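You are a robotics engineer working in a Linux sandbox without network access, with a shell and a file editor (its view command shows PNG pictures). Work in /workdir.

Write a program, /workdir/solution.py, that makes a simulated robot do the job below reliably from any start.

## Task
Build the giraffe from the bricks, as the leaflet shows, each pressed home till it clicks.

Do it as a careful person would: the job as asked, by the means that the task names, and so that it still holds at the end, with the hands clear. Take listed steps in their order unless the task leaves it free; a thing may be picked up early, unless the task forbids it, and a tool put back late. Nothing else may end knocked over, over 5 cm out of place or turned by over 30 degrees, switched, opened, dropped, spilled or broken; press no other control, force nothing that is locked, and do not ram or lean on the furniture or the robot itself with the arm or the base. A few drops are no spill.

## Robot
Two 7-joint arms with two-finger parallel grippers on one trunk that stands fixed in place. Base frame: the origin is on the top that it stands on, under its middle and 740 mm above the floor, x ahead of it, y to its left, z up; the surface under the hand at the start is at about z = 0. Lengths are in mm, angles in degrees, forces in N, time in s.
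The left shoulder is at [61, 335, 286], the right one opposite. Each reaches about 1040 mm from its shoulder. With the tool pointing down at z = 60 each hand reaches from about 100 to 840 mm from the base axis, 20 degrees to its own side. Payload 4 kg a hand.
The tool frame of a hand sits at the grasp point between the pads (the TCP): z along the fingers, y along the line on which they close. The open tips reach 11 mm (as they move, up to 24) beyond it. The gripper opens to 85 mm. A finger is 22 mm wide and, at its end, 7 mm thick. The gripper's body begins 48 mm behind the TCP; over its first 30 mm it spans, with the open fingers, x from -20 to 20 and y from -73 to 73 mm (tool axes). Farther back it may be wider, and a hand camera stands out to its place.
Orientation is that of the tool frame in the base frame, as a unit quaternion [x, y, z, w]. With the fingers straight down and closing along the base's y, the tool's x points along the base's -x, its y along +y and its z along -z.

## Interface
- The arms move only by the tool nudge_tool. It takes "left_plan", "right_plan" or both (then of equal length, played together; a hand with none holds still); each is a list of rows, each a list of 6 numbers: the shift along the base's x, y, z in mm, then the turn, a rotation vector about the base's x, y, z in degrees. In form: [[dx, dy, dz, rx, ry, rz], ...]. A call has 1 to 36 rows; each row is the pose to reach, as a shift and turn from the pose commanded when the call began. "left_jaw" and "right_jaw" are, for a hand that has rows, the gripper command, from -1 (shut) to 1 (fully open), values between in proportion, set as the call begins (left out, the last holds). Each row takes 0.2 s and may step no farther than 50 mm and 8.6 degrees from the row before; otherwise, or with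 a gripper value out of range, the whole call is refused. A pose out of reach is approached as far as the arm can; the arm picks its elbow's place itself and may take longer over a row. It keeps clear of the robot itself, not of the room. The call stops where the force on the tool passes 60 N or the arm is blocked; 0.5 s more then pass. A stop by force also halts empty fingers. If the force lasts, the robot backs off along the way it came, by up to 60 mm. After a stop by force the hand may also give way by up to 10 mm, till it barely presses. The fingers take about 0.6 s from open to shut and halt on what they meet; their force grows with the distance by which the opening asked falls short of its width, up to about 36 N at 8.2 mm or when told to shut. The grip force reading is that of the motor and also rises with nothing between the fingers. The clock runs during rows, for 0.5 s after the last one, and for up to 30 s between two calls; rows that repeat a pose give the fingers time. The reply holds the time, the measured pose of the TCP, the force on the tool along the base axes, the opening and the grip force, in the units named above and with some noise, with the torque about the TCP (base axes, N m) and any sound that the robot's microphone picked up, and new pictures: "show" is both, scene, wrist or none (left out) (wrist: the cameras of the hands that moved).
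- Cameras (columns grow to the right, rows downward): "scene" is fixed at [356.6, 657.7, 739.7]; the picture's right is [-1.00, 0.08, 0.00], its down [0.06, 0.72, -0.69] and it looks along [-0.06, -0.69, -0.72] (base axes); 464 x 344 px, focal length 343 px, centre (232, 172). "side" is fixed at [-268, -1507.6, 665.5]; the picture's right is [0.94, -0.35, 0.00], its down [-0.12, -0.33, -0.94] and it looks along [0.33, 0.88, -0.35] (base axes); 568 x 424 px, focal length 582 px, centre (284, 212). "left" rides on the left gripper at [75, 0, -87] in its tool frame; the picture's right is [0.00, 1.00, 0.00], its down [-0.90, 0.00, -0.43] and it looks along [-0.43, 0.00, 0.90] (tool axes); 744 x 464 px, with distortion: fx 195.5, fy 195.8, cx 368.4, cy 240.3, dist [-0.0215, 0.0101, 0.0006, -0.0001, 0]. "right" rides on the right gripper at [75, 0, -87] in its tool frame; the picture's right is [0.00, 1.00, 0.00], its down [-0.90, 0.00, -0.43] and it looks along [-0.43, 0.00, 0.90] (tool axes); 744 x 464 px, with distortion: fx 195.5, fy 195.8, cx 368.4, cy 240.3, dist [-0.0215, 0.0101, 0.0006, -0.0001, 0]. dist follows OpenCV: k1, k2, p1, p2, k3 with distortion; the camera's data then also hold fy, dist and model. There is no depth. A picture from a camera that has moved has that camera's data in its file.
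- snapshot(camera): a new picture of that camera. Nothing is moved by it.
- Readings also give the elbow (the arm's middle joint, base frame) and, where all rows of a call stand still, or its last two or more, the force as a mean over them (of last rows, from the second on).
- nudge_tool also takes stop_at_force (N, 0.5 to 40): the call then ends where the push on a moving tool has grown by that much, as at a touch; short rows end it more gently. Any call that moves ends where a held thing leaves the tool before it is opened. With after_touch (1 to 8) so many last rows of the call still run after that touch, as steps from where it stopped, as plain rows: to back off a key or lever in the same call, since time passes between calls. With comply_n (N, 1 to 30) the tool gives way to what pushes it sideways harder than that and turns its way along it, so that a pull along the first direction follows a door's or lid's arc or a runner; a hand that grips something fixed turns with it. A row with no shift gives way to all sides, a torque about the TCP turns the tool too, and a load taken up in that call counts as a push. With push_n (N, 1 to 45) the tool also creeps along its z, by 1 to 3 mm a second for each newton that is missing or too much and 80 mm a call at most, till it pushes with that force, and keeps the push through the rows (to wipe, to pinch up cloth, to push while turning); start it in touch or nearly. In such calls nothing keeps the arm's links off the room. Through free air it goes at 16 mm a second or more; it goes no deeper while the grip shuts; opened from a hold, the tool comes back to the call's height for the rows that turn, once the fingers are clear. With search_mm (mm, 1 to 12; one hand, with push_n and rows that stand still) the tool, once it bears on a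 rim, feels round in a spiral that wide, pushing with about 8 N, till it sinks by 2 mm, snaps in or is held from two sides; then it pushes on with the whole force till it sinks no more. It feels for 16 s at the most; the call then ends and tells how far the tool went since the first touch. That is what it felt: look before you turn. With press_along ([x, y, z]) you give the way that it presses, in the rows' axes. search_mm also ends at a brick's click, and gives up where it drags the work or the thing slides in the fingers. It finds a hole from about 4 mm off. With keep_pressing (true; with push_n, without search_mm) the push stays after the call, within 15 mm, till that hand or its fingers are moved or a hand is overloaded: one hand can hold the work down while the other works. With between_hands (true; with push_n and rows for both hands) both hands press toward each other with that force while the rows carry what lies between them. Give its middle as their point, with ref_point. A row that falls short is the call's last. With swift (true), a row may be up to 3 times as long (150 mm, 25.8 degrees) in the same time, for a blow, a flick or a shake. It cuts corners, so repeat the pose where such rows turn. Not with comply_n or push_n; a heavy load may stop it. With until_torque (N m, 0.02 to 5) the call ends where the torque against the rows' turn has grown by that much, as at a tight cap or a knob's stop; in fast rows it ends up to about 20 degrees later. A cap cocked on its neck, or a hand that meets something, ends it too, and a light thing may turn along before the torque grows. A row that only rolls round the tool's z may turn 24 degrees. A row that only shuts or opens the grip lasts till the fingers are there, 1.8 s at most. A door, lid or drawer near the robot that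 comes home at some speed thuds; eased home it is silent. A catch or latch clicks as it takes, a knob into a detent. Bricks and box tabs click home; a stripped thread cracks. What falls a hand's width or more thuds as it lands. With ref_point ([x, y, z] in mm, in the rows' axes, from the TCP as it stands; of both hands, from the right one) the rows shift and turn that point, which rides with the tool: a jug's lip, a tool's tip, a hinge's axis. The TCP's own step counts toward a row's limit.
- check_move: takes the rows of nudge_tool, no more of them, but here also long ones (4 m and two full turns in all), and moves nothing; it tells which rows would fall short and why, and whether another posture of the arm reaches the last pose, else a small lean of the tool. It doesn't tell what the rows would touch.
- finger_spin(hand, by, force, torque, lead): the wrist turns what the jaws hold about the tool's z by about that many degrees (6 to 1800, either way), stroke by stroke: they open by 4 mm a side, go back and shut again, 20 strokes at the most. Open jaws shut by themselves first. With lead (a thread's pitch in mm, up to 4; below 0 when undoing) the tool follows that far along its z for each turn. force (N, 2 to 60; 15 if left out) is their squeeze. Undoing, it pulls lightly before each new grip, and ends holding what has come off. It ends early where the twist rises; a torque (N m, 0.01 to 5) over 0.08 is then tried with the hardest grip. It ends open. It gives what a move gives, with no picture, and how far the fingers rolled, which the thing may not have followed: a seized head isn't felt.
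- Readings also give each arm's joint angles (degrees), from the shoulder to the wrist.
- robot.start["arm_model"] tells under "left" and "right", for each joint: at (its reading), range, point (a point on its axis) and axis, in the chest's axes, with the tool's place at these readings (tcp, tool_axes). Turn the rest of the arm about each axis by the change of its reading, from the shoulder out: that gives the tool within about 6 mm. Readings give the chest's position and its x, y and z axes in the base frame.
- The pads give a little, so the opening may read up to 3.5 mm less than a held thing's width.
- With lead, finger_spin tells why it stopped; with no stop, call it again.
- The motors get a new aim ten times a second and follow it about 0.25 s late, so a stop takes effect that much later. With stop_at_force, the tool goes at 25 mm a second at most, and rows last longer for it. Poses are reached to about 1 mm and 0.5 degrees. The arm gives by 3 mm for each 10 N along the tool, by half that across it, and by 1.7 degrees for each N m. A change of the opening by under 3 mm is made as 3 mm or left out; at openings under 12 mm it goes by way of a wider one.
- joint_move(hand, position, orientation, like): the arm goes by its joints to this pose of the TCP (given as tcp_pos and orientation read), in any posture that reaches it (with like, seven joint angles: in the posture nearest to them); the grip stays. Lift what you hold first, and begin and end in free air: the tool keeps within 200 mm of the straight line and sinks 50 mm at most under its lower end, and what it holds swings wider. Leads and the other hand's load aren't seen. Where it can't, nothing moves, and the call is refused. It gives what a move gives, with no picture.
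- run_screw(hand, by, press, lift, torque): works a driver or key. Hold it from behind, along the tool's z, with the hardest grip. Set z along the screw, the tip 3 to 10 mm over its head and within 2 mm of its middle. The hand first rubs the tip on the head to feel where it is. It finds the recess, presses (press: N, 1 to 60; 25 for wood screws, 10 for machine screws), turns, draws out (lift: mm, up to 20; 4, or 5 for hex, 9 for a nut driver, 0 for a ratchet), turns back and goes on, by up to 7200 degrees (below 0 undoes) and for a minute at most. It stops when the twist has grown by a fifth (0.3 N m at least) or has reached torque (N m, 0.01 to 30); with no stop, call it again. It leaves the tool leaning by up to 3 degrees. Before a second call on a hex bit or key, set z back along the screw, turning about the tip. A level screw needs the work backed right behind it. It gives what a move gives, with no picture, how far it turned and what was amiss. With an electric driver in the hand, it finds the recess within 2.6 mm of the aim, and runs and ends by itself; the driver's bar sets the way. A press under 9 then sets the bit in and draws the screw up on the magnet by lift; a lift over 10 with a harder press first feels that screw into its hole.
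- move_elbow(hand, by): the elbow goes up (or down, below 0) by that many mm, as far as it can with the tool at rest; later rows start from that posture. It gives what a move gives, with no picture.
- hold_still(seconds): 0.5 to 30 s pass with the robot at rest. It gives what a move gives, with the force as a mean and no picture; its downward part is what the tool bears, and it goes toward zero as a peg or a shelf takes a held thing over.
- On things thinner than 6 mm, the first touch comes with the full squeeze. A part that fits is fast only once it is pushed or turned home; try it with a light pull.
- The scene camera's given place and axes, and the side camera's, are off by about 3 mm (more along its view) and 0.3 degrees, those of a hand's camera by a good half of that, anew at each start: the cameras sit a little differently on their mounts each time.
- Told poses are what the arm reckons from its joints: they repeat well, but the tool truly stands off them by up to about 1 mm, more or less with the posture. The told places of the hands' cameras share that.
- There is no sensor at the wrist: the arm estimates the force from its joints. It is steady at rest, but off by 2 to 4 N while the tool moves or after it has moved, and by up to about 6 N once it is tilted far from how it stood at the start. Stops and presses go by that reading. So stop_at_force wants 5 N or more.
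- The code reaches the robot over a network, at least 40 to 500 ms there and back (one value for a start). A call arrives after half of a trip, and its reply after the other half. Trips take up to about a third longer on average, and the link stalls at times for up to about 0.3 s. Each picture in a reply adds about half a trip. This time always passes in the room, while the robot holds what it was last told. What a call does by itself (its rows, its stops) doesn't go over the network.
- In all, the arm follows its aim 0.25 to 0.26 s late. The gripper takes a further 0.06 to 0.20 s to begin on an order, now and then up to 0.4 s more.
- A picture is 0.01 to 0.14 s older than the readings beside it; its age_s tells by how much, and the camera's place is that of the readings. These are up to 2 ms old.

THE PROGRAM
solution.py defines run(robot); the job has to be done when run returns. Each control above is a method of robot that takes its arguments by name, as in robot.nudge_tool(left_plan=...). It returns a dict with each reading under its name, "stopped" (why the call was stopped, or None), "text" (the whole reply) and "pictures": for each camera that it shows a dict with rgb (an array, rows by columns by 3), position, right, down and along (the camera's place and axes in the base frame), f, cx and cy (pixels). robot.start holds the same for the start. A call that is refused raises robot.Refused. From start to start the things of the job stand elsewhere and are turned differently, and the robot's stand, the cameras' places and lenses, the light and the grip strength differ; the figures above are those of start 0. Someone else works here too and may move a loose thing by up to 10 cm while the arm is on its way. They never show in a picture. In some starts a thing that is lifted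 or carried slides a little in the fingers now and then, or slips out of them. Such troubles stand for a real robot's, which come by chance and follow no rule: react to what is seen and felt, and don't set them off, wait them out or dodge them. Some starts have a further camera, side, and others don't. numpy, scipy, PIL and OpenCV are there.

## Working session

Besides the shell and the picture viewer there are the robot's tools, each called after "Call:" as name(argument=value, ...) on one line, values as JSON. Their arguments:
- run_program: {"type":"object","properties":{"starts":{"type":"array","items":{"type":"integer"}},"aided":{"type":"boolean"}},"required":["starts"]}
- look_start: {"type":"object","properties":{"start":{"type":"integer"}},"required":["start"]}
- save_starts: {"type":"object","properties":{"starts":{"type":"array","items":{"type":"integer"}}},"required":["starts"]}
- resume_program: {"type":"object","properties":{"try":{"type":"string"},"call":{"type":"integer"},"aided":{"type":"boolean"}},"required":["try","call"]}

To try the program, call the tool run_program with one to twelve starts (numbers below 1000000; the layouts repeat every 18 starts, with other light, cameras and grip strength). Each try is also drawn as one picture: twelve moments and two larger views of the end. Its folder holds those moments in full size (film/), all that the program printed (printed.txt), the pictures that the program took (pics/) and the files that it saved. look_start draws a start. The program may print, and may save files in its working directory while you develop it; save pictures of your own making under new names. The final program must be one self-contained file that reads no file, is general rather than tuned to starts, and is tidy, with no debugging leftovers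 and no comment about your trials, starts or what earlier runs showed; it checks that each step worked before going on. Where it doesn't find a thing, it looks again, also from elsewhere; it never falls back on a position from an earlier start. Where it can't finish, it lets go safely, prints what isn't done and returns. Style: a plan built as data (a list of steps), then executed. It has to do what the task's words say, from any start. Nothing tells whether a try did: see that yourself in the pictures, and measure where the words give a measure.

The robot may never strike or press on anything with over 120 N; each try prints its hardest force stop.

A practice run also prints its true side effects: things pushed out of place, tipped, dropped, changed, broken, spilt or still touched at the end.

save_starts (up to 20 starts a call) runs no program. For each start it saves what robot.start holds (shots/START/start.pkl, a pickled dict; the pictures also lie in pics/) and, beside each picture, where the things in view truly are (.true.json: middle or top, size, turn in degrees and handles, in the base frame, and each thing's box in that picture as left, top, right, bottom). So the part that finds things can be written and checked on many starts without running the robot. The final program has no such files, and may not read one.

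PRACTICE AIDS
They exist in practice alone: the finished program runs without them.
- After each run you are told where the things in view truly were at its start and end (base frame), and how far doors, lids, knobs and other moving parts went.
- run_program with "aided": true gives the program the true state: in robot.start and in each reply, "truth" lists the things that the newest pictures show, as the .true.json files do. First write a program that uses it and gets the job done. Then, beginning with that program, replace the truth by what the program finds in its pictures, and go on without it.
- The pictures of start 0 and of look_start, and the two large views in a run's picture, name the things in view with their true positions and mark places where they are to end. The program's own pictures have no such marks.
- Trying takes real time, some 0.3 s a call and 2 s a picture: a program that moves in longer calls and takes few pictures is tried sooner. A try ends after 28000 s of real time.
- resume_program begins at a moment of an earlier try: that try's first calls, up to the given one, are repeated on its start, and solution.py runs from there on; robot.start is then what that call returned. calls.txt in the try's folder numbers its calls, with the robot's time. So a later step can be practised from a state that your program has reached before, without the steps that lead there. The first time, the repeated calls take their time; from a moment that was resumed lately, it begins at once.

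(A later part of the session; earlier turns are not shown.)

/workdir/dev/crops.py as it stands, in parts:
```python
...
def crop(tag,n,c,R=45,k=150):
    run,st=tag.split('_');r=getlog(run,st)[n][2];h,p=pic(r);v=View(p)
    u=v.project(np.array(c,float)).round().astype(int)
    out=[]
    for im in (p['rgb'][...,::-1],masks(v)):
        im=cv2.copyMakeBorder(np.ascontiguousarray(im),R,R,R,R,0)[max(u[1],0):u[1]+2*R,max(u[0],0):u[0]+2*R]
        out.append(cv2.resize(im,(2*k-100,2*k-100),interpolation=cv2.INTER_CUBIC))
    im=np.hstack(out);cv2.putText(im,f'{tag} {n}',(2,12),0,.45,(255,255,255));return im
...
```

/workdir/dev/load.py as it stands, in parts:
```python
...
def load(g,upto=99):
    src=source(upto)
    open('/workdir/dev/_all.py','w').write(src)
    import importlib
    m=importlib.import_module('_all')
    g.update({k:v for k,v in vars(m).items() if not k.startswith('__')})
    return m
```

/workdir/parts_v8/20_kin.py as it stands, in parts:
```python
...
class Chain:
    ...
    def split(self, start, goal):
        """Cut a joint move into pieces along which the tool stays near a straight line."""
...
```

Call:
run_program(starts=[200,202,204,205,207,209,210,211,212,213,214,215], aided=false)

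```text
start 200: the program ran to its end; ended at 887 s after 462 calls; force stops 0; side effects: none; picture: runs/028_start200/film.png
truly, at the start (base frame, mm): green base plate middle [229.0, -5.0, 5.0], turned 81.0 degrees; brown two-by-two brick middle [337.0, 104.0, 12.0], turned -117.0 degrees; brown two-by-two brick middle [322.0, 397.0, 12.0], turned 6.0 degrees; light green two-by-two brick middle [239.0, 240.0, 12.0], turned 3.0 degrees; yellow two-by-two brick middle [273.0, -165.0, 12.0], turned 40.0 degrees; yellow two-by-two brick middle [401.0, 47.0, 12.0], turned -4.0 degrees; light green two-by-two sloped brick middle [344.0, -125.0, 12.0], turned 57.0 degrees; yellow two-by-six brick middle [106.0, 177.0, 12.0], turned -162.0 degrees; yellow two-by-two sloped brick middle [148.0, -166.0, 12.0], turned -88.0 degrees; orange two-by-two brick middle [120.0, -228.0, 12.0], turned 89.0 degrees; yellow two-by-two brick middle [213.0, 368.0, 12.0], turned -147.0 degrees; orange two-by-two brick middle [404.0, -164.0, 12.0], turned -99.0 degrees; yellow two-by-two brick middle [214.0, -271.0, 12.0], turned -98.0 degrees; orange two-by-two brick middle [84.0, 60.0, 12.0], turned 11.0 degrees; yellow two-by-four brick middle [298.0, -247.0, 12.0], turned -56.0 degrees; brown two-by-two sloped brick middle [278.0, 136.0, 12.0], turned -115.0 degrees
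truly, at the end (base frame, mm): green base plate middle [231.0, -11.0, 5.0], turned 81.0 degrees; brown two-by-two brick middle [221.0, -74.0, 18.0], turned 171.0 degrees; brown two-by-two brick middle [231.0, -11.0, 18.0], turned -9.0 degrees; light green two-by-two brick middle [242.0, 52.0, 18.0], turned -9.0 degrees; yellow two-by-two brick middle [231.0, -11.0, 37.0], turned 81.0 degrees; yellow two-by-two brick middle [221.0, -74.0, 37.0], turned -9.0 degrees; light green two-by-two sloped brick middle [242.0, 52.0, 37.0], turned 81.0 degrees; yellow two-by-six brick middle [226.0, -43.0, 57.0], turned -99.0 degrees; yellow two-by-two sloped brick middle [221.0, -74.0, 76.0], turned -99.0 degrees; orange two-by-two brick middle [232.0, -11.0, 95.0], turned 81.0 degrees; yellow two-by-two brick middle [232.0, -10.0, 114.0], turned 171.0 degrees; orange two-by-two brick middle [226.0, -43.0, 76.0], turned -99.0 degrees; yellow two-by-two brick middle [232.0, -11.0, 76.0], turned -99.0 degrees; orange two-by-two brick middle [232.0, -10.0, 134.0], turned -9.0 degrees; yellow two-by-four brick middle [235.0, 6.0, 153.0], turned -99.0 degrees; brown two-by-two sloped brick middle [232.0, -10.0, 172.0], turned 81.0 degrees
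The giraffe is built.

start 202: the program ran to its end; ended at 760 s after 388 calls; force stops 0; side effects: none; picture: runs/028_start202/film.png
truly, at the start (base frame, mm): green base plate middle [278.0, 102.0, 5.0], turned 90.0 degrees; brown two-by-two brick middle [421.0, 253.0, 12.0], turned 25.0 degrees; brown two-by-two brick middle [250.0, 253.0, 12.0], turned 86.0 degrees; light green two-by-two brick middle [375.0, 322.0, 12.0], turned -4.0 degrees; yellow two-by-two brick middle [168.0, 107.0, 12.0], turned 102.0 degrees; yellow two-by-two brick middle [288.0, 373.0, 12.0], turned -96.0 degrees; light green two-by-two sloped brick middle [144.0, -10.0, 12.0], turned -173.0 degrees; yellow two-by-six brick middle [420.0, 39.0, 12.0], turned 100.0 degrees; yellow two-by-two sloped brick middle [103.0, 47.0, 12.0], turned 149.0 degrees; orange two-by-two brick middle [307.0, -136.0, 12.0], turned -32.0 degrees; yellow two-by-two brick middle [92.0, 243.0, 12.0], turned -112.0 degrees; orange two-by-two brick middle [383.0, -327.0, 12.0], turned 7.0 degrees; yellow two-by-two brick middle [251.0, -250.0, 12.0], turned 88.0 degrees; orange two-by-two brick middle [274.0, 545.0, 12.0], turned -113.0 degrees; yellow two-by-four brick middle [424.0, -127.0, 12.0], turned -87.0 degrees; brown two-by-two sloped brick middle [571.0, 352.0, 12.0], turned 149.0 degrees
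truly, at the end (base frame, mm): green base plate middle [275.0, 101.0, 5.0], turned 93.0 degrees; brown two-by-two brick middle [278.0, 37.0, 18.0], turned 3.0 degrees; brown two-by-two brick middle [275.0, 101.0, 18.0], turned 93.0 degrees; light green two-by-two brick middle [272.0, 165.0, 18.0], turned 3.0 degrees; yellow two-by-two brick middle [278.0, 38.0, 37.0], turned 93.0 degrees; yellow two-by-two brick middle [275.0, 101.0, 37.0], turned -87.0 degrees; light green two-by-two sloped brick middle [272.0, 165.0, 37.0], turned 93.0 degrees; yellow two-by-six brick middle [276.0, 69.0, 57.0], turned 93.0 degrees; yellow two-by-two sloped brick middle [278.0, 38.0, 76.0], turned -87.0 degrees; orange two-by-two brick middle [275.0, 101.0, 95.0], turned 3.0 degrees; yellow two-by-two brick middle [275.0, 101.0, 114.0], turned 3.0 degrees; orange two-by-two brick middle [276.0, 69.0, 76.0], turned 3.0 degrees; yellow two-by-two brick middle [275.0, 101.0, 76.0], turned -177.0 degrees; orange two-by-two brick middle [275.0, 101.0, 133.0], turned 93.0 degrees; yellow two-by-four brick middle [275.0, 117.0, 153.0], turned -87.0 degrees; brown two-by-two sloped brick middle [276.0, 101.0, 172.0], turned 93.0 degrees
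The giraffe is built.

start 204: the program ran to its end; ended at 888 s after 464 calls; force stops 0; side effects: none; picture: runs/028_start204/film.png
truly, at the start (base frame, mm): green base plate middle [137.0, -88.0, 5.0], turned 72.0 degrees; brown two-by-two brick middle [382.0, -57.0, 12.0], turned 152.0 degrees; brown two-by-two brick middle [209.0, 316.0, 12.0], turned 171.0 degrees; light green two-by-two brick middle [32.0, 89.0, 12.0], turned 120.0 degrees; yellow two-by-two brick middle [308.0, 74.0, 12.0], turned 154.0 degrees; yellow two-by-two brick middle [203.0, 127.0, 12.0], turned 147.0 degrees; light green two-by-two sloped brick middle [211.0, 63.0, 12.0], turned 81.0 degrees; yellow two-by-six brick middle [331.0, 247.0, 12.0], turned -98.0 degrees; yellow two-by-two sloped brick middle [257.0, -32.0, 12.0], turned 152.0 degrees; orange two-by-two brick middle [396.0, -164.0, 12.0], turned -110.0 degrees; yellow two-by-two brick middle [242.0, 407.0, 12.0], turned -57.0 degrees; orange two-by-two brick middle [197.0, -394.0, 12.0], turned 164.0 degrees; yellow two-by-two brick middle [285.0, 136.0, 12.0], turned -89.0 degrees; orange two-by-two brick middle [443.0, 23.0, 12.0], turned 70.0 degrees; yellow two-by-four brick middle [299.0, -313.0, 12.0], turned 155.0 degrees; brown two-by-two sloped brick middle [20.0, 257.0, 12.0], turned -88.0 degrees
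truly, at the end (base frame, mm): green base plate middle [143.0, -88.0, 5.0], turned 73.0 degrees; brown two-by-two brick middle [124.0, -149.0, 18.0], turned 163.0 degrees; brown two-by-two brick middle [143.0, -88.0, 18.0], turned 163.0 degrees; light green two-by-two brick middle [162.0, -27.0, 18.0], turned 73.0 degrees; yellow two-by-two brick middle [124.0, -149.0, 37.0], turned 72.0 degrees; yellow two-by-two brick middle [143.0, -88.0, 76.0], turned 163.0 degrees; light green two-by-two sloped brick middle [162.0, -27.0, 37.0], turned 73.0 degrees; yellow two-by-six brick middle [133.0, -119.0, 57.0], turned -108.0 degrees; yellow two-by-two sloped brick middle [124.0, -149.0, 76.0], turned -108.0 degrees; orange two-by-two brick middle [133.0, -119.0, 76.0], turned -108.0 degrees; yellow two-by-two brick middle [143.0, -88.0, 114.0], turned 163.0 degrees; orange two-by-two brick middle [143.0, -88.0, 133.0], turned 163.0 degrees; yellow two-by-two brick middle [143.0, -88.0, 37.0], turned -107.0 degrees; orange two-by-two brick middle [143.0, -88.0, 95.0], turned 73.0 degrees; yellow two-by-four brick middle [148.0, -73.0, 153.0], turned 73.0 degrees; brown two-by-two sloped brick middle [143.0, -89.0, 172.0], turned 72.0 degrees
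The giraffe is built.

start 205: the program ran to its end; ended at 883 s after 486 calls; force stops 0; side effects: none; picture: runs/028_start205/film.png
truly, at the start (base frame, mm): green base plate middle [237.0, -120.0, 5.0], turned 88.0 degrees; brown two-by-two brick middle [378.0, 154.0, 12.0], turned 74.0 degrees; brown two-by-two brick middle [236.0, 199.0, 12.0], turned 24.0 degrees; light green two-by-two brick middle [405.0, 225.0, 12.0], turned 104.0 degrees; yellow two-by-two brick middle [119.0, -117.0, 12.0], turned -172.0 degrees; yellow two-by-two brick middle [109.0, 17.0, 12.0], turned 69.0 degrees; light green two-by-two sloped brick middle [232.0, 27.0, 12.0], turned -77.0 degrees; yellow two-by-six brick middle [181.0, 387.0, 12.0], turned -165.0 degrees; yellow two-by-two sloped brick middle [448.0, 126.0, 12.0], turned 72.0 degrees; orange two-by-two brick middle [362.0, -160.0, 12.0], turned 106.0 degrees; yellow two-by-two brick middle [226.0, 118.0, 12.0], turned -47.0 degrees; orange two-by-two brick middle [397.0, -248.0, 12.0], turned 59.0 degrees; yellow two-by-two brick middle [45.0, -211.0, 12.0], turned -120.0 degrees; orange two-by-two brick middle [416.0, -85.0, 12.0], turned -89.0 degrees; yellow two-by-four brick middle [237.0, -328.0, 12.0], turned -31.0 degrees; brown two-by-two sloped brick middle [134.0, 146.0, 12.0], turned -166.0 degrees
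truly, at the end (base frame, mm): green base plate middle [238.0, -121.0, 5.0], turned 85.0 degrees; brown two-by-two brick middle [233.0, -185.0, 18.0], turned -5.0 degrees; light green two-by-two brick middle [243.0, -57.0, 18.0], turned 85.0 degrees; yellow two-by-two brick middle [238.0, -121.0, 114.0], turned 175.0 degrees; light green two-by-two sloped brick middle [243.0, -57.0, 37.0], turned 85.0 degrees; yellow two-by-six brick middle [236.0, -153.0, 57.0], turned -95.0 degrees; yellow two-by-two sloped brick middle [233.0, -185.0, 76.0], turned -95.0 degrees; orange two-by-two brick middle [239.0, -121.0, 133.0], turned 85.0 degrees; yellow two-by-two brick middle [238.0, -121.0, 76.0], turned -95.0 degrees; orange two-by-two brick middle [238.0, -121.0, 95.0], turned 85.0 degrees; yellow two-by-two brick middle [238.0, -121.0, 37.0], turned -95.0 degrees; orange two-by-two brick middle [236.0, -153.0, 76.0], turned -95.0 degrees; yellow two-by-four brick middle [240.0, -105.0, 153.0], turned 85.0 degrees; brown two-by-two sloped brick middle [239.0, -121.0, 172.0], turned 85.0 degrees
leaflet step 7, yellow 2x2 brick: the brick did not go home
The giraffe is built.

start 207: the program ran to its end; ended at 983 s after 442 calls; force stops 0; side effects: none; picture: runs/028_start207/film.png
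truly, at the start (base frame, mm): green base plate middle [280.0, -178.0, 5.0], turned -87.0 degrees; brown two-by-two brick middle [390.0, -286.0, 12.0], turned 1.0 degrees; brown two-by-two brick middle [433.0, -167.0, 12.0], turned -10.0 degrees; light green two-by-two brick middle [370.0, -59.0, 12.0], turned 74.0 degrees; yellow two-by-two brick middle [375.0, 92.0, 12.0], turned 13.0 degrees; yellow two-by-two brick middle [186.0, 153.0, 12.0], turned 69.0 degrees; light green two-by-two sloped brick middle [337.0, -363.0, 12.0], turned -28.0 degrees; yellow two-by-six brick middle [270.0, 186.0, 12.0], turned 40.0 degrees; yellow two-by-two sloped brick middle [377.0, -131.0, 12.0], turned -131.0 degrees; orange two-by-two brick middle [200.0, -355.0, 12.0], turned -83.0 degrees; yellow two-by-two brick middle [57.0, -177.0, 12.0], turned 154.0 degrees; orange two-by-two brick middle [162.0, -290.0, 12.0], turned -21.0 degrees; yellow two-by-two brick middle [190.0, -410.0, 12.0], turned 22.0 degrees; orange two-by-two brick middle [192.0, 6.0, 12.0], turned 69.0 degrees; yellow two-by-four brick middle [280.0, -546.0, 12.0], turned 39.0 degrees; brown two-by-two sloped brick middle [269.0, 101.0, 12.0], turned 164.0 degrees
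truly, at the end (base frame, mm): green base plate middle [276.0, -178.0, 5.0], turned -87.0 degrees; brown two-by-two brick middle [276.0, -178.0, 18.0], turned 3.0 degrees; brown two-by-two brick middle [280.0, -242.0, 18.0], turned 3.0 degrees; light green two-by-two brick middle [272.0, -114.0, 18.0], turned 93.0 degrees; yellow two-by-two brick middle [276.0, -178.0, 37.0], turned 3.0 degrees; yellow two-by-two brick middle [277.0, -178.0, 76.0], turned 3.0 degrees; light green two-by-two sloped brick middle [272.0, -114.0, 37.0], turned 93.0 degrees; yellow two-by-six brick middle [278.0, -210.0, 57.0], turned -87.0 degrees; yellow two-by-two sloped brick middle [280.0, -242.0, 76.0], turned -87.0 degrees; orange two-by-two brick middle [277.0, -178.0, 95.0], turned -87.0 degrees; yellow two-by-two brick middle [280.0, -242.0, 37.0], turned -177.0 degrees; orange two-by-two brick middle [277.0, -178.0, 133.0], turned 3.0 degrees; yellow two-by-two brick middle [277.0, -178.0, 114.0], turned -177.0 degrees; orange two-by-two brick middle [278.0, -210.0, 76.0], turned 93.0 degrees; yellow two-by-four brick middle [276.0, -162.0, 153.0], turned 93.0 degrees; brown two-by-two sloped brick middle [277.0, -177.0, 172.0], turned 93.0 degrees
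leaflet step 3, yellow 2x2 brick: stopped (left hand): the held thing left the tool; the commanded pose is now the measured one
The giraffe is built.

start 209: the program ran to its end; ended at 909 s after 399 calls; force stops 0; side effects: none; picture: runs/028_start209/film.png
truly, at the start (base frame, mm): green base plate middle [212.0, 46.0, 5.0], turned -107.0 degrees; brown two-by-two brick middle [360.0, -270.0, 12.0], turned -152.0 degrees; brown two-by-two brick middle [252.0, 258.0, 12.0], turned 75.0 degrees; light green two-by-two brick middle [310.0, 250.0, 12.0], turned 170.0 degrees; yellow two-by-two brick middle [47.0, 176.0, 12.0], turned 88.0 degrees; yellow two-by-two brick middle [360.0, 396.0, 12.0], turned -173.0 degrees; light green two-by-two sloped brick middle [216.0, -171.0, 12.0], turned -134.0 degrees; yellow two-by-six brick middle [543.0, 281.0, 12.0], turned 150.0 degrees; yellow two-by-two sloped brick middle [421.0, -102.0, 12.0], turned 96.0 degrees; orange two-by-two brick middle [288.0, -285.0, 12.0], turned 21.0 degrees; yellow two-by-two brick middle [439.0, 176.0, 12.0], turned -168.0 degrees; orange two-by-two brick middle [279.0, -371.0, 12.0], turned -5.0 degrees; yellow two-by-two brick middle [435.0, 61.0, 12.0], turned 157.0 degrees; orange two-by-two brick middle [172.0, 298.0, 12.0], turned 2.0 degrees; yellow two-by-four brick middle [371.0, -184.0, 12.0], turned -84.0 degrees; brown two-by-two sloped brick middle [399.0, -11.0, 12.0], turned 151.0 degrees
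truly, at the end (base frame, mm): green base plate middle [212.0, 45.0, 5.0], turned -105.0 degrees; brown two-by-two brick middle [212.0, 45.0, 18.0], turned -15.0 degrees; brown two-by-two brick middle [195.0, -17.0, 18.0], turned 75.0 degrees; light green two-by-two brick middle [228.0, 107.0, 18.0], turned 165.0 degrees; yellow two-by-two brick middle [212.0, 45.0, 114.0], turned 75.0 degrees; yellow two-by-two brick middle [212.0, 45.0, 76.0], turned 165.0 degrees; light green two-by-two sloped brick middle [228.0, 107.0, 37.0], turned 75.0 degrees; yellow two-by-six brick middle [203.0, 14.0, 57.0], turned 75.0 degrees; yellow two-by-two sloped brick middle [195.0, -17.0, 76.0], turned -105.0 degrees; orange two-by-two brick middle [203.0, 14.0, 76.0], turned 75.0 degrees; yellow two-by-two brick middle [212.0, 45.0, 37.0], turned 165.0 degrees; orange two-by-two brick middle [212.0, 45.0, 95.0], turned -105.0 degrees; yellow two-by-two brick middle [195.0, -17.0, 37.0], turned 165.0 degrees; orange two-by-two brick middle [212.0, 45.0, 133.0], turned -15.0 degrees; yellow two-by-four brick middle [216.0, 60.0, 153.0], turned -105.0 degrees; brown two-by-two sloped brick middle [212.0, 45.0, 172.0], turned 75.0 degrees
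The giraffe is built.

start 210: the program ran to its end; ended at 795 s after 437 calls; force stops 0; side effects: none; picture: runs/028_start210/film.png
truly, at the start (base frame, mm): green base plate middle [278.0, 17.0, 5.0], turned 91.0 degrees; brown two-by-two brick middle [399.0, 61.0, 12.0], turned 80.0 degrees; brown two-by-two brick middle [487.0, 225.0, 12.0], turned -147.0 degrees; light green two-by-two brick middle [122.0, 262.0, 12.0], turned 132.0 degrees; yellow two-by-two brick middle [209.0, 175.0, 12.0], turned 31.0 degrees; yellow two-by-two brick middle [404.0, 157.0, 12.0], turned 76.0 degrees; light green two-by-two sloped brick middle [330.0, -122.0, 12.0], turned 15.0 degrees; yellow two-by-six brick middle [283.0, 289.0, 12.0], turned 105.0 degrees; yellow two-by-two sloped brick middle [142.0, 32.0, 12.0], turned -170.0 degrees; orange two-by-two brick middle [416.0, -136.0, 12.0], turned 70.0 degrees; yellow two-by-two brick middle [136.0, 410.0, 12.0], turned -114.0 degrees; orange two-by-two brick middle [213.0, -201.0, 12.0], turned -9.0 degrees; yellow two-by-two brick middle [284.0, -255.0, 12.0], turned -84.0 degrees; orange two-by-two brick middle [498.0, 323.0, 12.0], turned 143.0 degrees; yellow two-by-four brick middle [293.0, -390.0, 12.0], turned -45.0 degrees; brown two-by-two sloped brick middle [421.0, 286.0, 12.0], turned -61.0 degrees
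truly, at the end (base frame, mm): green base plate middle [281.0, 15.0, 5.0], turned 91.0 degrees; brown two-by-two brick middle [281.0, -49.0, 18.0], turned 91.0 degrees; brown two-by-two brick middle [281.0, 15.0, 18.0], turned -179.0 degrees; light green two-by-two brick middle [280.0, 79.0, 18.0], turned -179.0 degrees; yellow two-by-two brick middle [281.0, -49.0, 37.0], turned 1.0 degrees; yellow two-by-two brick middle [281.0, 15.0, 37.0], turned 91.0 degrees; light green two-by-two sloped brick middle [280.0, 79.0, 37.0], turned 91.0 degrees; yellow two-by-six brick middle [281.0, -17.0, 57.0], turned 91.0 degrees; yellow two-by-two sloped brick middle [282.0, -49.0, 76.0], turned -89.0 degrees; orange two-by-two brick middle [281.0, -17.0, 76.0], turned 91.0 degrees; yellow two-by-two brick middle [281.0, 14.0, 114.0], turned 1.0 degrees; orange two-by-two brick middle [281.0, 15.0, 95.0], turned 1.0 degrees; yellow two-by-two brick middle [281.0, 15.0, 76.0], turned -89.0 degrees; orange two-by-two brick middle [281.0, 14.0, 134.0], turned 91.0 degrees; yellow two-by-four brick middle [281.0, 30.0, 153.0], turned 91.0 degrees; brown two-by-two sloped brick middle [281.0, 14.0, 172.0], turned 91.0 degrees
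The giraffe is built.

start 211: the program ran to its end; ended at 707 s after 372 calls; force stops 0; side effects: none; picture: runs/028_start211/film.png
truly, at the start (base frame, mm): green base plate middle [260.0, -24.0, 5.0], turned -174.0 degrees; brown two-by-two brick middle [354.0, 181.0, 12.0], turned -26.0 degrees; brown two-by-two brick middle [472.0, 223.0, 12.0], turned 67.0 degrees; light green two-by-two brick middle [190.0, 119.0, 12.0], turned -93.0 degrees; yellow two-by-two brick middle [218.0, 381.0, 12.0], turned -112.0 degrees; yellow two-by-two brick middle [316.0, 76.0, 12.0], turned 2.0 degrees; light green two-by-two sloped brick middle [363.0, -291.0, 12.0], turned -113.0 degrees; yellow two-by-six brick middle [460.0, 13.0, 12.0], turned -159.0 degrees; yellow two-by-two sloped brick middle [396.0, 257.0, 12.0], turned 125.0 degrees; orange two-by-two brick middle [293.0, -203.0, 12.0], turned -35.0 degrees; yellow two-by-two brick middle [170.0, 212.0, 12.0], turned -92.0 degrees; orange two-by-two brick middle [388.0, -164.0, 12.0], turned -89.0 degrees; yellow two-by-two brick middle [122.0, -164.0, 12.0], turned -78.0 degrees; orange two-by-two brick middle [460.0, 411.0, 12.0], turned -135.0 degrees; yellow two-by-four brick middle [245.0, -351.0, 12.0], turned 121.0 degrees; brown two-by-two sloped brick middle [119.0, 236.0, 12.0], turned -3.0 degrees
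truly, at the end (base frame, mm): green base plate middle [252.0, -25.0, 5.0], turned -171.0 degrees; brown two-by-two brick middle [189.0, -34.0, 18.0], turned -82.0 degrees; brown two-by-two brick middle [252.0, -25.0, 18.0], turned 9.0 degrees; light green two-by-two brick middle [316.0, -15.0, 18.0], turned -81.0 degrees; yellow two-by-two brick middle [252.0, -24.0, 114.0], turned -81.0 degrees; yellow two-by-two brick middle [189.0, -34.0, 37.0], turned 9.0 degrees; light green two-by-two sloped brick middle [316.0, -15.0, 37.0], turned 9.0 degrees; yellow two-by-six brick middle [221.0, -29.0, 57.0], turned -171.0 degrees; yellow two-by-two sloped brick middle [189.0, -34.0, 76.0], turned -171.0 degrees; orange two-by-two brick middle [252.0, -25.0, 95.0], turned 9.0 degrees; yellow two-by-two brick middle [252.0, -25.0, 37.0], turned -82.0 degrees; orange two-by-two brick middle [221.0, -29.0, 76.0], turned -81.0 degrees; yellow two-by-two brick middle [252.0, -25.0, 76.0], turned -81.0 degrees; orange two-by-two brick middle [252.0, -24.0, 133.0], turned 99.0 degrees; yellow two-by-four brick middle [268.0, -22.0, 153.0], turned 9.0 degrees; brown two-by-two sloped brick middle [253.0, -24.0, 172.0], turned 9.0 degrees
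The giraffe is built.

start 212: the program ran to its end; ended at 912 s after 420 calls; force stops 0; side effects: none; picture: runs/028_start212/film.png
truly, at the start (base frame, mm): green base plate middle [185.0, -30.0, 5.0], turned 166.0 degrees; brown two-by-two brick middle [310.0, -165.0, 12.0], turned -114.0 degrees; brown two-by-two brick middle [394.0, 359.0, 12.0], turned 12.0 degrees; light green two-by-two brick middle [473.0, 282.0, 12.0], turned 29.0 degrees; yellow two-by-two brick middle [299.0, 256.0, 12.0], turned -99.0 degrees; yellow two-by-two brick middle [313.0, 491.0, 12.0], turned -94.0 degrees; light green two-by-two sloped brick middle [294.0, 113.0, 12.0], turned -146.0 degrees; yellow two-by-six brick middle [367.0, 85.0, 12.0], turned -64.0 degrees; yellow two-by-two sloped brick middle [149.0, 530.0, 12.0], turned 11.0 degrees; orange two-by-two brick middle [195.0, 177.0, 12.0], turned 165.0 degrees; yellow two-by-two brick middle [444.0, 446.0, 12.0], turned 121.0 degrees; orange two-by-two brick middle [178.0, -150.0, 12.0], turned -64.0 degrees; yellow two-by-two brick middle [387.0, -116.0, 12.0], turned -106.0 degrees; orange two-by-two brick middle [105.0, 421.0, 12.0], turned 171.0 degrees; yellow two-by-four brick middle [375.0, -25.0, 12.0], turned -19.0 degrees; brown two-by-two sloped brick middle [235.0, 252.0, 12.0], turned -175.0 degrees
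truly, at the end (base frame, mm): green base plate middle [187.0, -34.0, 5.0], turned 167.0 degrees; brown two-by-two brick middle [249.0, -48.0, 18.0], turned -103.0 degrees; brown two-by-two brick middle [187.0, -34.0, 18.0], turned -13.0 degrees; light green two-by-two brick middle [124.0, -20.0, 18.0], turned -103.0 degrees; yellow two-by-two brick middle [187.0, -34.0, 76.0], turned -103.0 degrees; yellow two-by-two brick middle [187.0, -34.0, 114.0], turned 167.0 degrees; light green two-by-two sloped brick middle [124.0, -20.0, 37.0], turned 167.0 degrees; yellow two-by-six brick middle [218.0, -41.0, 57.0], turned -13.0 degrees; yellow two-by-two sloped brick middle [249.0, -48.0, 76.0], turned -13.0 degrees; orange two-by-two brick middle [218.0, -41.0, 76.0], turned 167.0 degrees; yellow two-by-two brick middle [187.0, -34.0, 37.0], turned -13.0 degrees; orange two-by-two brick middle [187.0, -34.0, 95.0], turned -103.0 degrees; yellow two-by-two brick middle [249.0, -48.0, 37.0], turned -103.0 degrees; orange two-by-two brick middle [187.0, -34.0, 133.0], turned 77.0 degrees; yellow two-by-four brick middle [171.0, -30.0, 153.0], turned 167.0 degrees; brown two-by-two sloped brick middle [187.0, -34.0, 172.0], turned 167.0 degrees
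The giraffe is built.

start 213: the program ran to its end; ended at 675 s after 368 calls; force stops 0; side effects: none; picture: runs/028_start213/film.png
truly, at the start (base frame, mm): green base plate middle [216.0, -33.0, 5.0], turned -70.0 degrees; brown two-by-two brick middle [219.0, 183.0, 12.0], turned 88.0 degrees; brown two-by-two brick middle [307.0, 261.0, 12.0], turned 69.0 degrees; light green two-by-two brick middle [490.0, 186.0, 12.0], turned -3.0 degrees; yellow two-by-two brick middle [330.0, -33.0, 12.0], turned -176.0 degrees; yellow two-by-two brick middle [460.0, 104.0, 12.0], turned 120.0 degrees; light green two-by-two sloped brick middle [238.0, -323.0, 12.0], turned -146.0 degrees; yellow two-by-six brick middle [293.0, 157.0, 12.0], turned -112.0 degrees; yellow two-by-two sloped brick middle [342.0, -115.0, 12.0], turned 24.0 degrees; orange two-by-two brick middle [414.0, -124.0, 12.0], turned -178.0 degrees; yellow two-by-two brick middle [412.0, 183.0, 12.0], turned -98.0 degrees; orange two-by-two brick middle [220.0, -238.0, 12.0], turned 15.0 degrees; yellow two-by-two brick middle [439.0, 29.0, 12.0], turned 108.0 degrees; orange two-by-two brick middle [203.0, 275.0, 12.0], turned -47.0 degrees; yellow two-by-four brick middle [290.0, -246.0, 12.0], turned 135.0 degrees; brown two-by-two sloped brick middle [425.0, 267.0, 12.0], turned 177.0 degrees
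truly, at the end (base frame, mm): green base plate middle [222.0, -31.0, 5.0], turned -69.0 degrees; brown two-by-two brick middle [245.0, -90.0, 18.0], turned 111.0 degrees; brown two-by-two brick middle [222.0, -31.0, 18.0], turned 21.0 degrees; light green two-by-two brick middle [199.0, 29.0, 18.0], turned 21.0 degrees; yellow two-by-two brick middle [245.0, -90.0, 37.0], turned -159.0 degrees; yellow two-by-two brick middle [222.0, -31.0, 76.0], turned 111.0 degrees; light green two-by-two sloped brick middle [199.0, 29.0, 37.0], turned 111.0 degrees; yellow two-by-six brick middle [233.0, -60.0, 57.0], turned -69.0 degrees; yellow two-by-two sloped brick middle [245.0, -90.0, 76.0], turned -69.0 degrees; orange two-by-two brick middle [233.0, -60.0, 76.0], turned -159.0 degrees; yellow two-by-two brick middle [222.0, -31.0, 114.0], turned -69.0 degrees; orange two-by-two brick middle [222.0, -31.0, 133.0], turned 21.0 degrees; yellow two-by-two brick middle [222.0, -31.0, 37.0], turned 111.0 degrees; orange two-by-two brick middle [222.0, -31.0, 95.0], turned -69.0 degrees; yellow two-by-four brick middle [216.0, -16.0, 153.0], turned 111.0 degrees; brown two-by-two sloped brick middle [222.0, -31.0, 172.0], turned 111.0 degrees
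The giraffe is built.

start 214: the program ran to its end; ended at 746 s after 418 calls; force stops 0; side effects: none; picture: runs/028_start214/film.png
truly, at the start (base frame, mm): green base plate middle [401.0, 119.0, 5.0], turned -118.0 degrees; brown two-by-two brick middle [659.0, -50.0, 12.0], turned 66.0 degrees; brown two-by-two brick middle [742.0, -1.0, 12.0], turned -110.0 degrees; light green two-by-two brick middle [582.0, 0.0, 12.0], turned -91.0 degrees; yellow two-by-two brick middle [497.0, -63.0, 12.0], turned -113.0 degrees; yellow two-by-two brick middle [751.0, -155.0, 12.0], turned -133.0 degrees; light green two-by-two sloped brick middle [182.0, 242.0, 12.0], turned -70.0 degrees; yellow two-by-six brick middle [900.0, 1.0, 12.0], turned 142.0 degrees; yellow two-by-two sloped brick middle [643.0, 117.0, 12.0], turned 149.0 degrees; orange two-by-two brick middle [196.0, -68.0, 12.0], turned 174.0 degrees; yellow two-by-two brick middle [673.0, 308.0, 12.0], turned -81.0 degrees; orange two-by-two brick middle [163.0, 41.0, 12.0], turned 118.0 degrees; yellow two-by-two brick middle [556.0, 104.0, 12.0], turned -97.0 degrees; orange two-by-two brick middle [583.0, -99.0, 12.0], turned 41.0 degrees; yellow two-by-four brick middle [213.0, 160.0, 12.0], turned -11.0 degrees; brown two-by-two sloped brick middle [712.0, 188.0, 12.0], turned 159.0 degrees
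truly, at the end (base frame, mm): green base plate middle [404.0, 125.0, 5.0], turned -119.0 degrees; brown two-by-two brick middle [372.0, 69.0, 18.0], turned 61.0 degrees; brown two-by-two brick middle [404.0, 125.0, 18.0], turned -119.0 degrees; light green two-by-two brick middle [435.0, 180.0, 18.0], turned -29.0 degrees; yellow two-by-two brick middle [372.0, 69.0, 37.0], turned -119.0 degrees; yellow two-by-two brick middle [404.0, 125.0, 114.0], turned -119.0 degrees; light green two-by-two sloped brick middle [435.0, 180.0, 38.0], turned 61.0 degrees; yellow two-by-six brick middle [388.0, 97.0, 57.0], turned 61.0 degrees; yellow two-by-two sloped brick middle [373.0, 69.0, 76.0], turned -119.0 degrees; orange two-by-two brick middle [404.0, 125.0, 95.0], turned -119.0 degrees; yellow two-by-two brick middle [404.0, 125.0, 76.0], turned -119.0 degrees; orange two-by-two brick middle [404.0, 125.0, 133.0], turned 61.0 degrees; yellow two-by-two brick middle [404.0, 125.0, 37.0], turned -119.0 degrees; orange two-by-two brick middle [388.0, 97.0, 76.0], turned 61.0 degrees; yellow two-by-four brick middle [412.0, 138.0, 153.0], turned -119.0 degrees; brown two-by-two sloped brick middle [405.0, 124.0, 172.0], turned 60.0 degrees
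The giraffe is built.

start 215: the program ran to its end; ended at 803 s after 433 calls; force stops 0; side effects: none; picture: runs/028_start215/film.png
truly, at the start (base frame, mm): green base plate middle [384.0, 96.0, 5.0], turned 174.0 degrees; brown two-by-two brick middle [590.0, -47.0, 12.0], turned 8.0 degrees; brown two-by-two brick middle [500.0, -68.0, 12.0], turned 144.0 degrees; light green two-by-two brick middle [839.0, -155.0, 12.0], turned -151.0 degrees; yellow two-by-two brick middle [709.0, 43.0, 12.0], turned -153.0 degrees; yellow two-by-two brick middle [778.0, 46.0, 12.0], turned 36.0 degrees; light green two-by-two sloped brick middle [392.0, -96.0, 12.0], turned 168.0 degrees; yellow two-by-six brick middle [595.0, 65.0, 12.0], turned 66.0 degrees; yellow two-by-two sloped brick middle [759.0, -102.0, 12.0], turned 78.0 degrees; orange two-by-two brick middle [394.0, 240.0, 12.0], turned 83.0 degrees; yellow two-by-two brick middle [782.0, 156.0, 12.0], turned 131.0 degrees; orange two-by-two brick middle [135.0, 25.0, 12.0], turned -9.0 degrees; yellow two-by-two brick middle [219.0, -17.0, 12.0], turned -137.0 degrees; orange two-by-two brick middle [691.0, 209.0, 12.0], turned 109.0 degrees; yellow two-by-four brick middle [187.0, 112.0, 12.0], turned -63.0 degrees; brown two-by-two sloped brick middle [721.0, 108.0, 12.0], turned -107.0 degrees
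truly, at the end (base frame, mm): green base plate middle [388.0, 94.0, 5.0], turned 173.0 degrees; brown two-by-two brick middle [451.0, 86.0, 18.0], turned -7.0 degrees; brown two-by-two brick middle [388.0, 94.0, 18.0], turned 173.0 degrees; light green two-by-two brick middle [324.0, 102.0, 18.0], turned -7.0 degrees; yellow two-by-two brick middle [451.0, 86.0, 37.0], turned 173.0 degrees; yellow two-by-two brick middle [388.0, 94.0, 76.0], turned -7.0 degrees; light green two-by-two sloped brick middle [324.0, 103.0, 37.0], turned 173.0 degrees; yellow two-by-six brick middle [420.0, 90.0, 57.0], turned -7.0 degrees; yellow two-by-two sloped brick middle [451.0, 86.0, 76.0], turned -7.0 degrees; orange two-by-two brick middle [420.0, 90.0, 76.0], turned 83.0 degrees; yellow two-by-two brick middle [388.0, 94.0, 37.0], turned 173.0 degrees; orange two-by-two brick middle [388.0, 94.0, 133.0], turned -7.0 degrees; yellow two-by-two brick middle [388.0, 94.0, 114.0], turned -97.0 degrees; orange two-by-two brick middle [388.0, 94.0, 95.0], turned 83.0 degrees; yellow two-by-four brick middle [372.0, 96.0, 153.0], turned 173.0 degrees; brown two-by-two sloped brick middle [388.0, 94.0, 172.0], turned 173.0 degrees
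The giraffe is built.
```

```bash
cd /workdir; cmp solution.py solution_final_v8.py && echo same; for d in runs/028_start*; do echo "== $d"; cat $d/printed.txt; echo "clicks: $(grep -ci click $d/calls.txt)"; done; ls runs/028_start205 runs/028_start205/film
```

```text
same
== runs/028_start200
The giraffe is built.
clicks: 0
== runs/028_start202
The giraffe is built.
clicks: 0
== runs/028_start204
The giraffe is built.
clicks: 0
== runs/028_start205
leaflet step 7, yellow 2x2 brick: the brick did not go home
The giraffe is built.
clicks: 0
== runs/028_start207
leaflet step 3, yellow 2x2 brick: stopped (left hand): the held thing left the tool; the commanded pose is now the measured one
The giraffe is built.
clicks: 0
== runs/028_start209
The giraffe is built.
clicks: 0
== runs/028_start210
The giraffe is built.
clicks: 0
== runs/028_start211
The giraffe is built.
clicks: 0
== runs/028_start212
The giraffe is built.
clicks: 0
== runs/028_start213
The giraffe is built.
clicks: 0
== runs/028_start214
The giraffe is built.
clicks: 0
== runs/028_start215
The giraffe is built.
clicks: 0
runs/028_start205:
calls.txt
film
film.png
pics
printed.txt
solution.py

runs/028_start205/film:
00_0s.png
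01_42s.png
02_81s.png
03_105s.png
04_148s.png
05_206s.png
06_291s.png
07_408s.png
08_570s.png
09_666s.png
10_781s.png
11_883s.png
```

View /workdir/runs/028_start205/film.png

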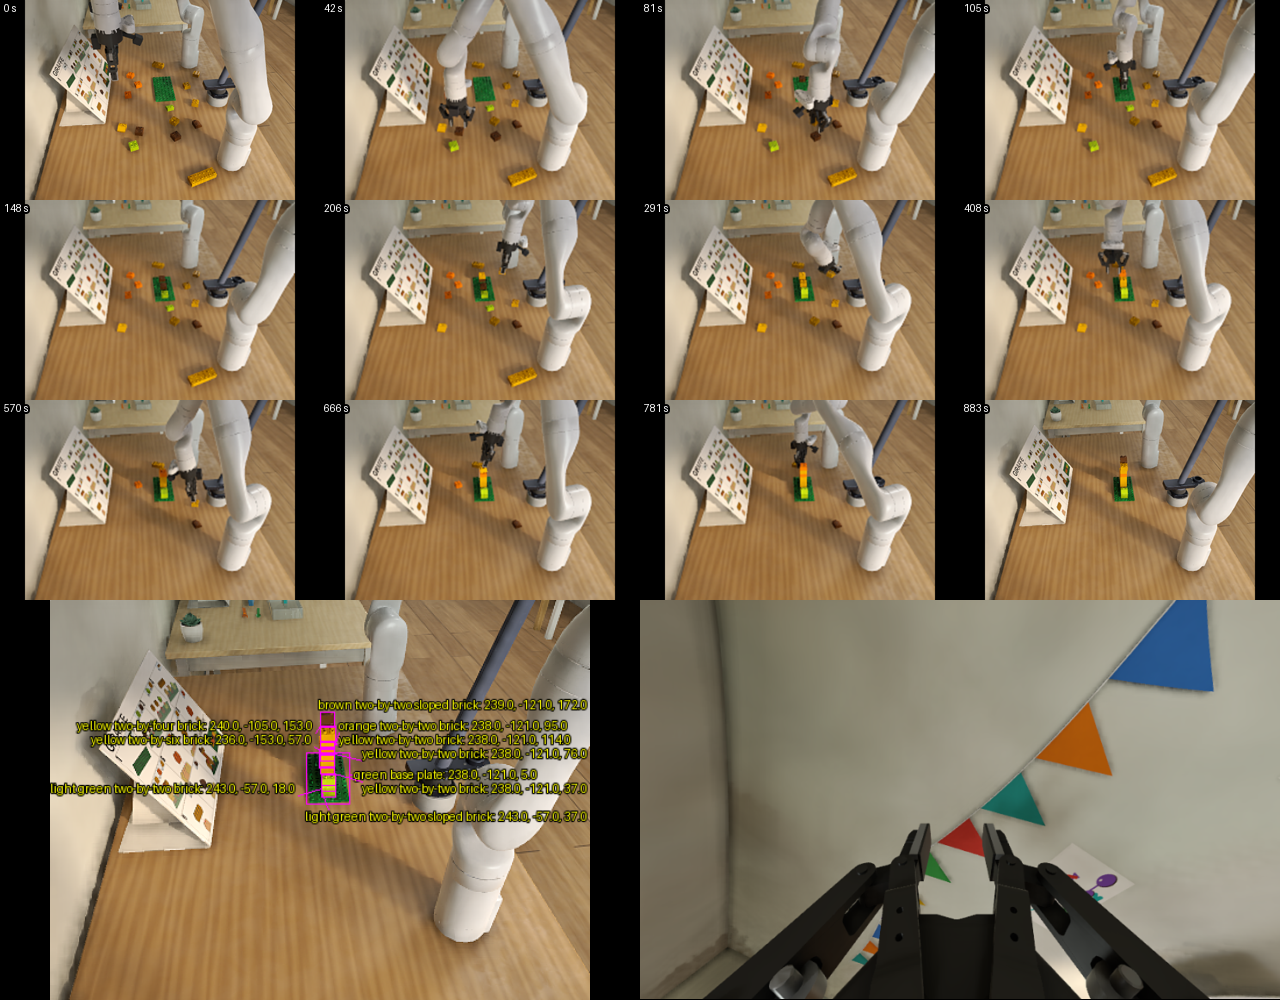

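```bash
cd /workdir/runs/028_start205; ls pics/*.png | wc -l; ls pics/*.png | tail -24; tail -5 calls.txt | cut -c1-220; python3 - <<'E'
import json,glob,numpy as np
from PIL import Image
fs=sorted(glob.glob('pics/*.json'))
out=[]
for f in fs:
    if 'scene' in f or 'true' in f: continue
    d=json.load(open(f))
    if 'position' not in d: continue
    p=np.array(d['position']);a=np.array(d['along'])
    t=np.array([236,-153,30])-p
    out.append((f,np.round(p).tolist(),round(float(np.linalg.norm(t))),round(float(np.degrees(np.arccos(t@a/np.linalg.norm(t)))))))
for o in out[-45:]: print(o)
E
```

```text
103
pics/424_left.png
pics/429_left.png
pics/432_left.png
pics/434_left.png
pics/441_left.png
pics/444_left.png
pics/452_left.png
pics/456_left.png
pics/459_left.png
pics/465_left.png
pics/468_left.png
pics/476_left.png
pics/481_left.png
pics/483_left.png
pics/490_left.png
pics/493_left.png
pics/502_left.png
pics/511_left.png
pics/517_right.png
pics/519_right.png
pics/525_right.png
pics/528_right.png
pics/536_right.png
pics/538_right.png
482 871.3 s snapshot
483 877.6 s joint_move
484 877.6 s snapshot
485 880.8 s joint_move
486 883.0 s joint_move
('pics/303_right.json', [277.0, 61.0, 172.0], 260, 74)
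('pics/305_right.json', [277.0, 65.0, 150.0], 252, 79)
('pics/310_right.json', [236.0, -196.0, 243.0], 217, 14)
('pics/313_right.json', [235.0, -191.0, 194.0], 168, 12)
('pics/321_right.json', [235.0, -190.0, 194.0], 168, 13)
('pics/328_right.json', [234.0, -191.0, 243.0], 217, 15)
('pics/339_right.json', [360.0, -311.0, 172.0], 246, 50)
('pics/341_right.json', [359.0, -310.0, 150.0], 233, 53)
('pics/346_right.json', [235.0, -192.0, 242.0], 215, 15)
('pics/350_right.json', [235.0, -192.0, 212.0], 186, 14)
('pics/357_right.json', [234.0, -191.0, 242.0], 216, 15)
('pics/363_left.json', [212.0, -24.0, 150.0], 177, 76)
('pics/366_left.json', [212.0, -21.0, 128.0], 166, 81)
('pics/372_left.json', [233.0, -221.0, 240.0], 221, 23)
('pics/375_left.json', [232.0, -226.0, 210.0], 195, 19)
('pics/386_left.json', [231.0, -226.0, 241.0], 223, 22)
('pics/408_left.json', [234.0, -158.0, 327.0], 297, 25)
('pics/410_left.json', [91.0, -164.0, 304.0], 310, 28)
('pics/413_left.json', [293.0, -150.0, 288.0], 264, 11)
('pics/416_left.json', [284.0, -121.0, 272.0], 248, 7)
('pics/420_left.json', [288.0, -121.0, 246.0], 224, 9)
('pics/424_left.json', [23.0, -180.0, 186.0], 265, 44)
('pics/429_left.json', [24.0, -180.0, 186.0], 265, 44)
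('pics/432_left.json', [-11.0, -183.0, 172.0], 287, 35)
('pics/434_left.json', [-11.0, -183.0, 150.0], 276, 39)
('pics/441_left.json', [168.0, -114.0, 262.0], 244, 12)
('pics/444_left.json', [164.0, -115.0, 232.0], 218, 10)
('pics/452_left.json', [165.0, -115.0, 262.0], 246, 11)
('pics/456_left.json', [292.0, -179.0, 172.0], 155, 46)
('pics/459_left.json', [290.0, -183.0, 151.0], 136, 48)
('pics/465_left.json', [164.0, -116.0, 280.0], 263, 11)
('pics/468_left.json', [163.0, -114.0, 251.0], 236, 11)
('pics/476_left.json', [164.0, -114.0, 281.0], 264, 12)
('pics/481_left.json', [161.0, -281.0, 172.0], 206, 51)
('pics/483_left.json', [158.0, -282.0, 150.0], 193, 56)
('pics/490_left.json', [231.0, -197.0, 300.0], 274, 16)
('pics/493_left.json', [232.0, -198.0, 272.0], 246, 15)
('pics/502_left.json', [233.0, -197.0, 270.0], 244, 15)
('pics/511_left.json', [232.0, -198.0, 302.0], 276, 16)
('pics/517_right.json', [206.0, 164.0, 172.0], 348, 65)
('pics/519_right.json', [205.0, 163.0, 150.0], 339, 68)
('pics/525_right.json', [233.0, -195.0, 319.0], 292, 17)
('pics/528_right.json', [233.0, -194.0, 288.0], 262, 17)
('pics/536_right.json', [232.0, -193.0, 319.0], 292, 18)
('pics/538_right.json', [339.0, -238.0, 380.0], 374, 35)
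```

```bash
cd /workdir/runs/028_start205; python3 - <<'E'
import json,numpy as np
from PIL import Image
tiles=[]
for n in ('434_left','459_left','483_left'):
    d=json.load(open(f'pics/{n}.json')); im=Image.open(f'pics/{n}.png').convert('RGB')
    t=np.array([236,-140,50])-np.array(d['position'])
    u=d['cx']+d['f']*(t@d['right'])/(t@d['along']); v=d['cy']+d['f']*(t@d['down'])/(t@d['along'])
    r=90 if n=='434_left' else 160
    tiles.append(im.crop((int(u-r),int(v-r),int(u+r),int(v+r))).resize((480,480),Image.LANCZOS))
o=Image.new('RGB',(1440,480))
for i,t in enumerate(tiles): o.paste(t,(480*i,0))
o.save('/workdir/dev/legs_205.png')
E
cat > /workdir/dev/check028.py <<'E'
import numpy as np
# plate (x,y,yaw); bricks (kind,x,y,z,yaw), copied from the run's reported end states
R={
200:((231,-11,81),"B 221 -74 18 171;B 231 -11 18 -9;L 242 52 18 -9;Y 231 -11 37 81;Y 221 -74 37 -9;Ls 242 52 37 81;Y6 226 -43 57 -99;Ys 221 -74 76 -99;O 232 -11 95 81;Y 232 -10 114 171;O 226 -43 76 -99;Y 232 -11 76 -99;O 232 -10 134 -9;Y4 235 6 153 -99;Bs 232 -10 172 81"),
202:((275,101,93),"B 278 37 18 3;B 275 101 18 93;L 272 165 18 3;Y 278 38 37 93;Y 275 101 37 -87;Ls 272 165 37 93;Y6 276 69 57 93;Ys 278 38 76 -87;O 275 101 95 3;Y 275 101 114 3;O 276 69 76 3;Y 275 101 76 -177;O 275 101 133 93;Y4 275 117 153 -87;Bs 276 101 172 93"),
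204:((143,-88,73),"B 124 -149 18 163;B 143 -88 18 163;L 162 -27 18 73;Y 124 -149 37 72;Y 143 -88 76 163;Ls 162 -27 37 73;Y6 133 -119 57 -108;Ys 124 -149 76 -108;O 133 -119 76 -108;Y 143 -88 114 163;O 143 -88 133 163;Y 143 -88 37 -107;O 143 -88 95 73;Y4 148 -73 153 73;Bs 143 -89 172 72"),
205:((238,-121,85),"B 233 -185 18 -5;L 243 -57 18 85;Y 238 -121 114 175;Ls 243 -57 37 85;Y6 236 -153 57 -95;Ys 233 -185 76 -95;O 239 -121 133 85;Y 238 -121 76 -95;O 238 -121 95 85;Y 238 -121 37 -95;O 236 -153 76 -95;Y4 240 -105 153 85;Bs 239 -121 172 85"),
207:((276,-178,-87),"B 276 -178 18 3;B 280 -242 18 3;L 272 -114 18 93;Y 276 -178 37 3;Y 277 -178 76 3;Ls 272 -114 37 93;Y6 278 -210 57 -87;Ys 280 -242 76 -87;O 277 -178 95 -87;Y 280 -242 37 -177;O 277 -178 133 3;Y 277 -178 114 -177;O 278 -210 76 93;Y4 276 -162 153 93;Bs 277 -177 172 93"),
209:((212,45,-105),"B 212 45 18 -15;B 195 -17 18 75;L 228 107 18 165;Y 212 45 114 75;Y 212 45 76 165;Ls 228 107 37 75;Y6 203 14 57 75;Ys 195 -17 76 -105;O 203 14 76 75;Y 212 45 37 165;O 212 45 95 -105;Y 195 -17 37 165;O 212 45 133 -15;Y4 216 60 153 -105;Bs 212 45 172 75"),
210:((281,15,91),"B 281 -49 18 91;B 281 15 18 -179;L 280 79 18 -179;Y 281 -49 37 1;Y 281 15 37 91;Ls 280 79 37 91;Y6 281 -17 57 91;Ys 282 -49 76 -89;O 281 -17 76 91;Y 281 14 114 1;O 281 15 95 1;Y 281 15 76 -89;O 281 14 134 91;Y4 281 30 153 91;Bs 281 14 172 91"),
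211:((252,-25,-171),"B 189 -34 18 -82;B 252 -25 18 9;L 316 -15 18 -81;Y 252 -24 114 -81;Y 189 -34 37 9;Ls 316 -15 37 9;Y6 221 -29 57 -171;Ys 189 -34 76 -171;O 252 -25 95 9;Y 252 -25 37 -82;O 221 -29 76 -81;Y 252 -25 76 -81;O 252 -24 133 99;Y4 268 -22 153 9;Bs 253 -24 172 9"),
212:((187,-34,167),"B 249 -48 18 -103;B 187 -34 18 -13;L 124 -20 18 -103;Y 187 -34 76 -103;Y 187 -34 114 167;Ls 124 -20 37 167;Y6 218 -41 57 -13;Ys 249 -48 76 -13;O 218 -41 76 167;Y 187 -34 37 -13;O 187 -34 95 -103;Y 249 -48 37 -103;O 187 -34 133 77;Y4 171 -30 153 167;Bs 187 -34 172 167"),
213:((222,-31,-69),"B 245 -90 18 111;B 222 -31 18 21;L 199 29 18 21;Y 245 -90 37 -159;Y 222 -31 76 111;Ls 199 29 37 111;Y6 233 -60 57 -69;Ys 245 -90 76 -69;O 233 -60 76 -159;Y 222 -31 114 -69;O 222 -31 133 21;Y 222 -31 37 111;O 222 -31 95 -69;Y4 216 -16 153 111;Bs 222 -31 172 111"),
214:((404,125,-119),"B 372 69 18 61;B 404 125 18 -119;L 435 180 18 -29;Y 372 69 37 -119;Y 404 125 114 -119;Ls 435 180 38 61;Y6 388 97 57 61;Ys 373 69 76 -119;O 404 125 95 -119;Y 404 125 76 -119;O 404 125 133 61;Y 404 125 37 -119;O 388 97 76 61;Y4 412 138 153 -119;Bs 405 124 172 60"),
215:((388,94,173),"B 451 86 18 -7;B 388 94 18 173;L 324 102 18 -7;Y 451 86 37 173;Y 388 94 76 -7;Ls 324 103 37 173;Y6 420 90 57 -7;Ys 451 86 76 -7;O 420 90 76 83;Y 388 94 37 173;O 388 94 133 -7;Y 388 94 114 -97;O 388 94 95 83;Y4 372 96 153 173;Bs 388 94 172 173")}
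W=[('B',-4,0,0),('B',0,0,0),('L',4,0,0),('Y',-4,1,0),('Y',0,1,0),('Ls',4,1,0),('Y6',-2,2,0),('O',-2,3,0),('Ys',-4,3,180),('Y',0,3,0),('O',0,4,0),('Y',0,5,0),('O',0,6,0),('Y4',1,7,0),('Bs',0,8,0)]
for s,((x,y,a),t) in R.items():
    b=[(q.split()[0],*map(float,q.split()[1:])) for q in t.split(';')]
    L=next(q for q in b if q[0]=='L')
    d=np.array([np.cos(np.radians(a)),np.sin(np.radians(a))])
    if d@(np.array(L[1:3])-[x,y])<0: d,a=-d,a+180
    wp=wa=0;miss=[]
    for k,al,lv,yw in W:
        w=np.r_[np.array([x,y])+16*al*d,18.15+19.2*lv]
        e,q=min(((np.linalg.norm(np.array(q[1:4])-w),q) for q in b if q[0]==k))
        if e>3: miss.append((k,al,lv));continue
        m=360 if k.endswith('s') else 180 if k[-1] in '46' else 90
        wp=max(wp,e);wa=max(wa,abs((q[4]-a-yw+m/2)%m-m/2))
    print(s,len(b),'worst %.1f mm %.0f deg'%(wp,wa),'not listed:',miss)
E
python3 /workdir/dev/check028.py
```

```text
200 15 worst 2.0 mm 0 deg not listed: []
202 15 worst 1.0 mm 0 deg not listed: []
204 15 worst 1.0 mm 1 deg not listed: []
205 13 worst 1.1 mm 0 deg not listed: [('B', 0, 0), ('Y', -4, 1)]
207 15 worst 1.4 mm 0 deg not listed: []
209 15 worst 0.9 mm 0 deg not listed: []
210 15 worst 1.2 mm 0 deg not listed: []
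211 15 worst 1.4 mm 1 deg not listed: []
212 15 worst 0.8 mm 0 deg not listed: []
213 15 worst 1.1 mm 0 deg not listed: []
214 15 worst 1.4 mm 1 deg not listed: []
215 15 worst 1.3 mm 0 deg not listed: []
```

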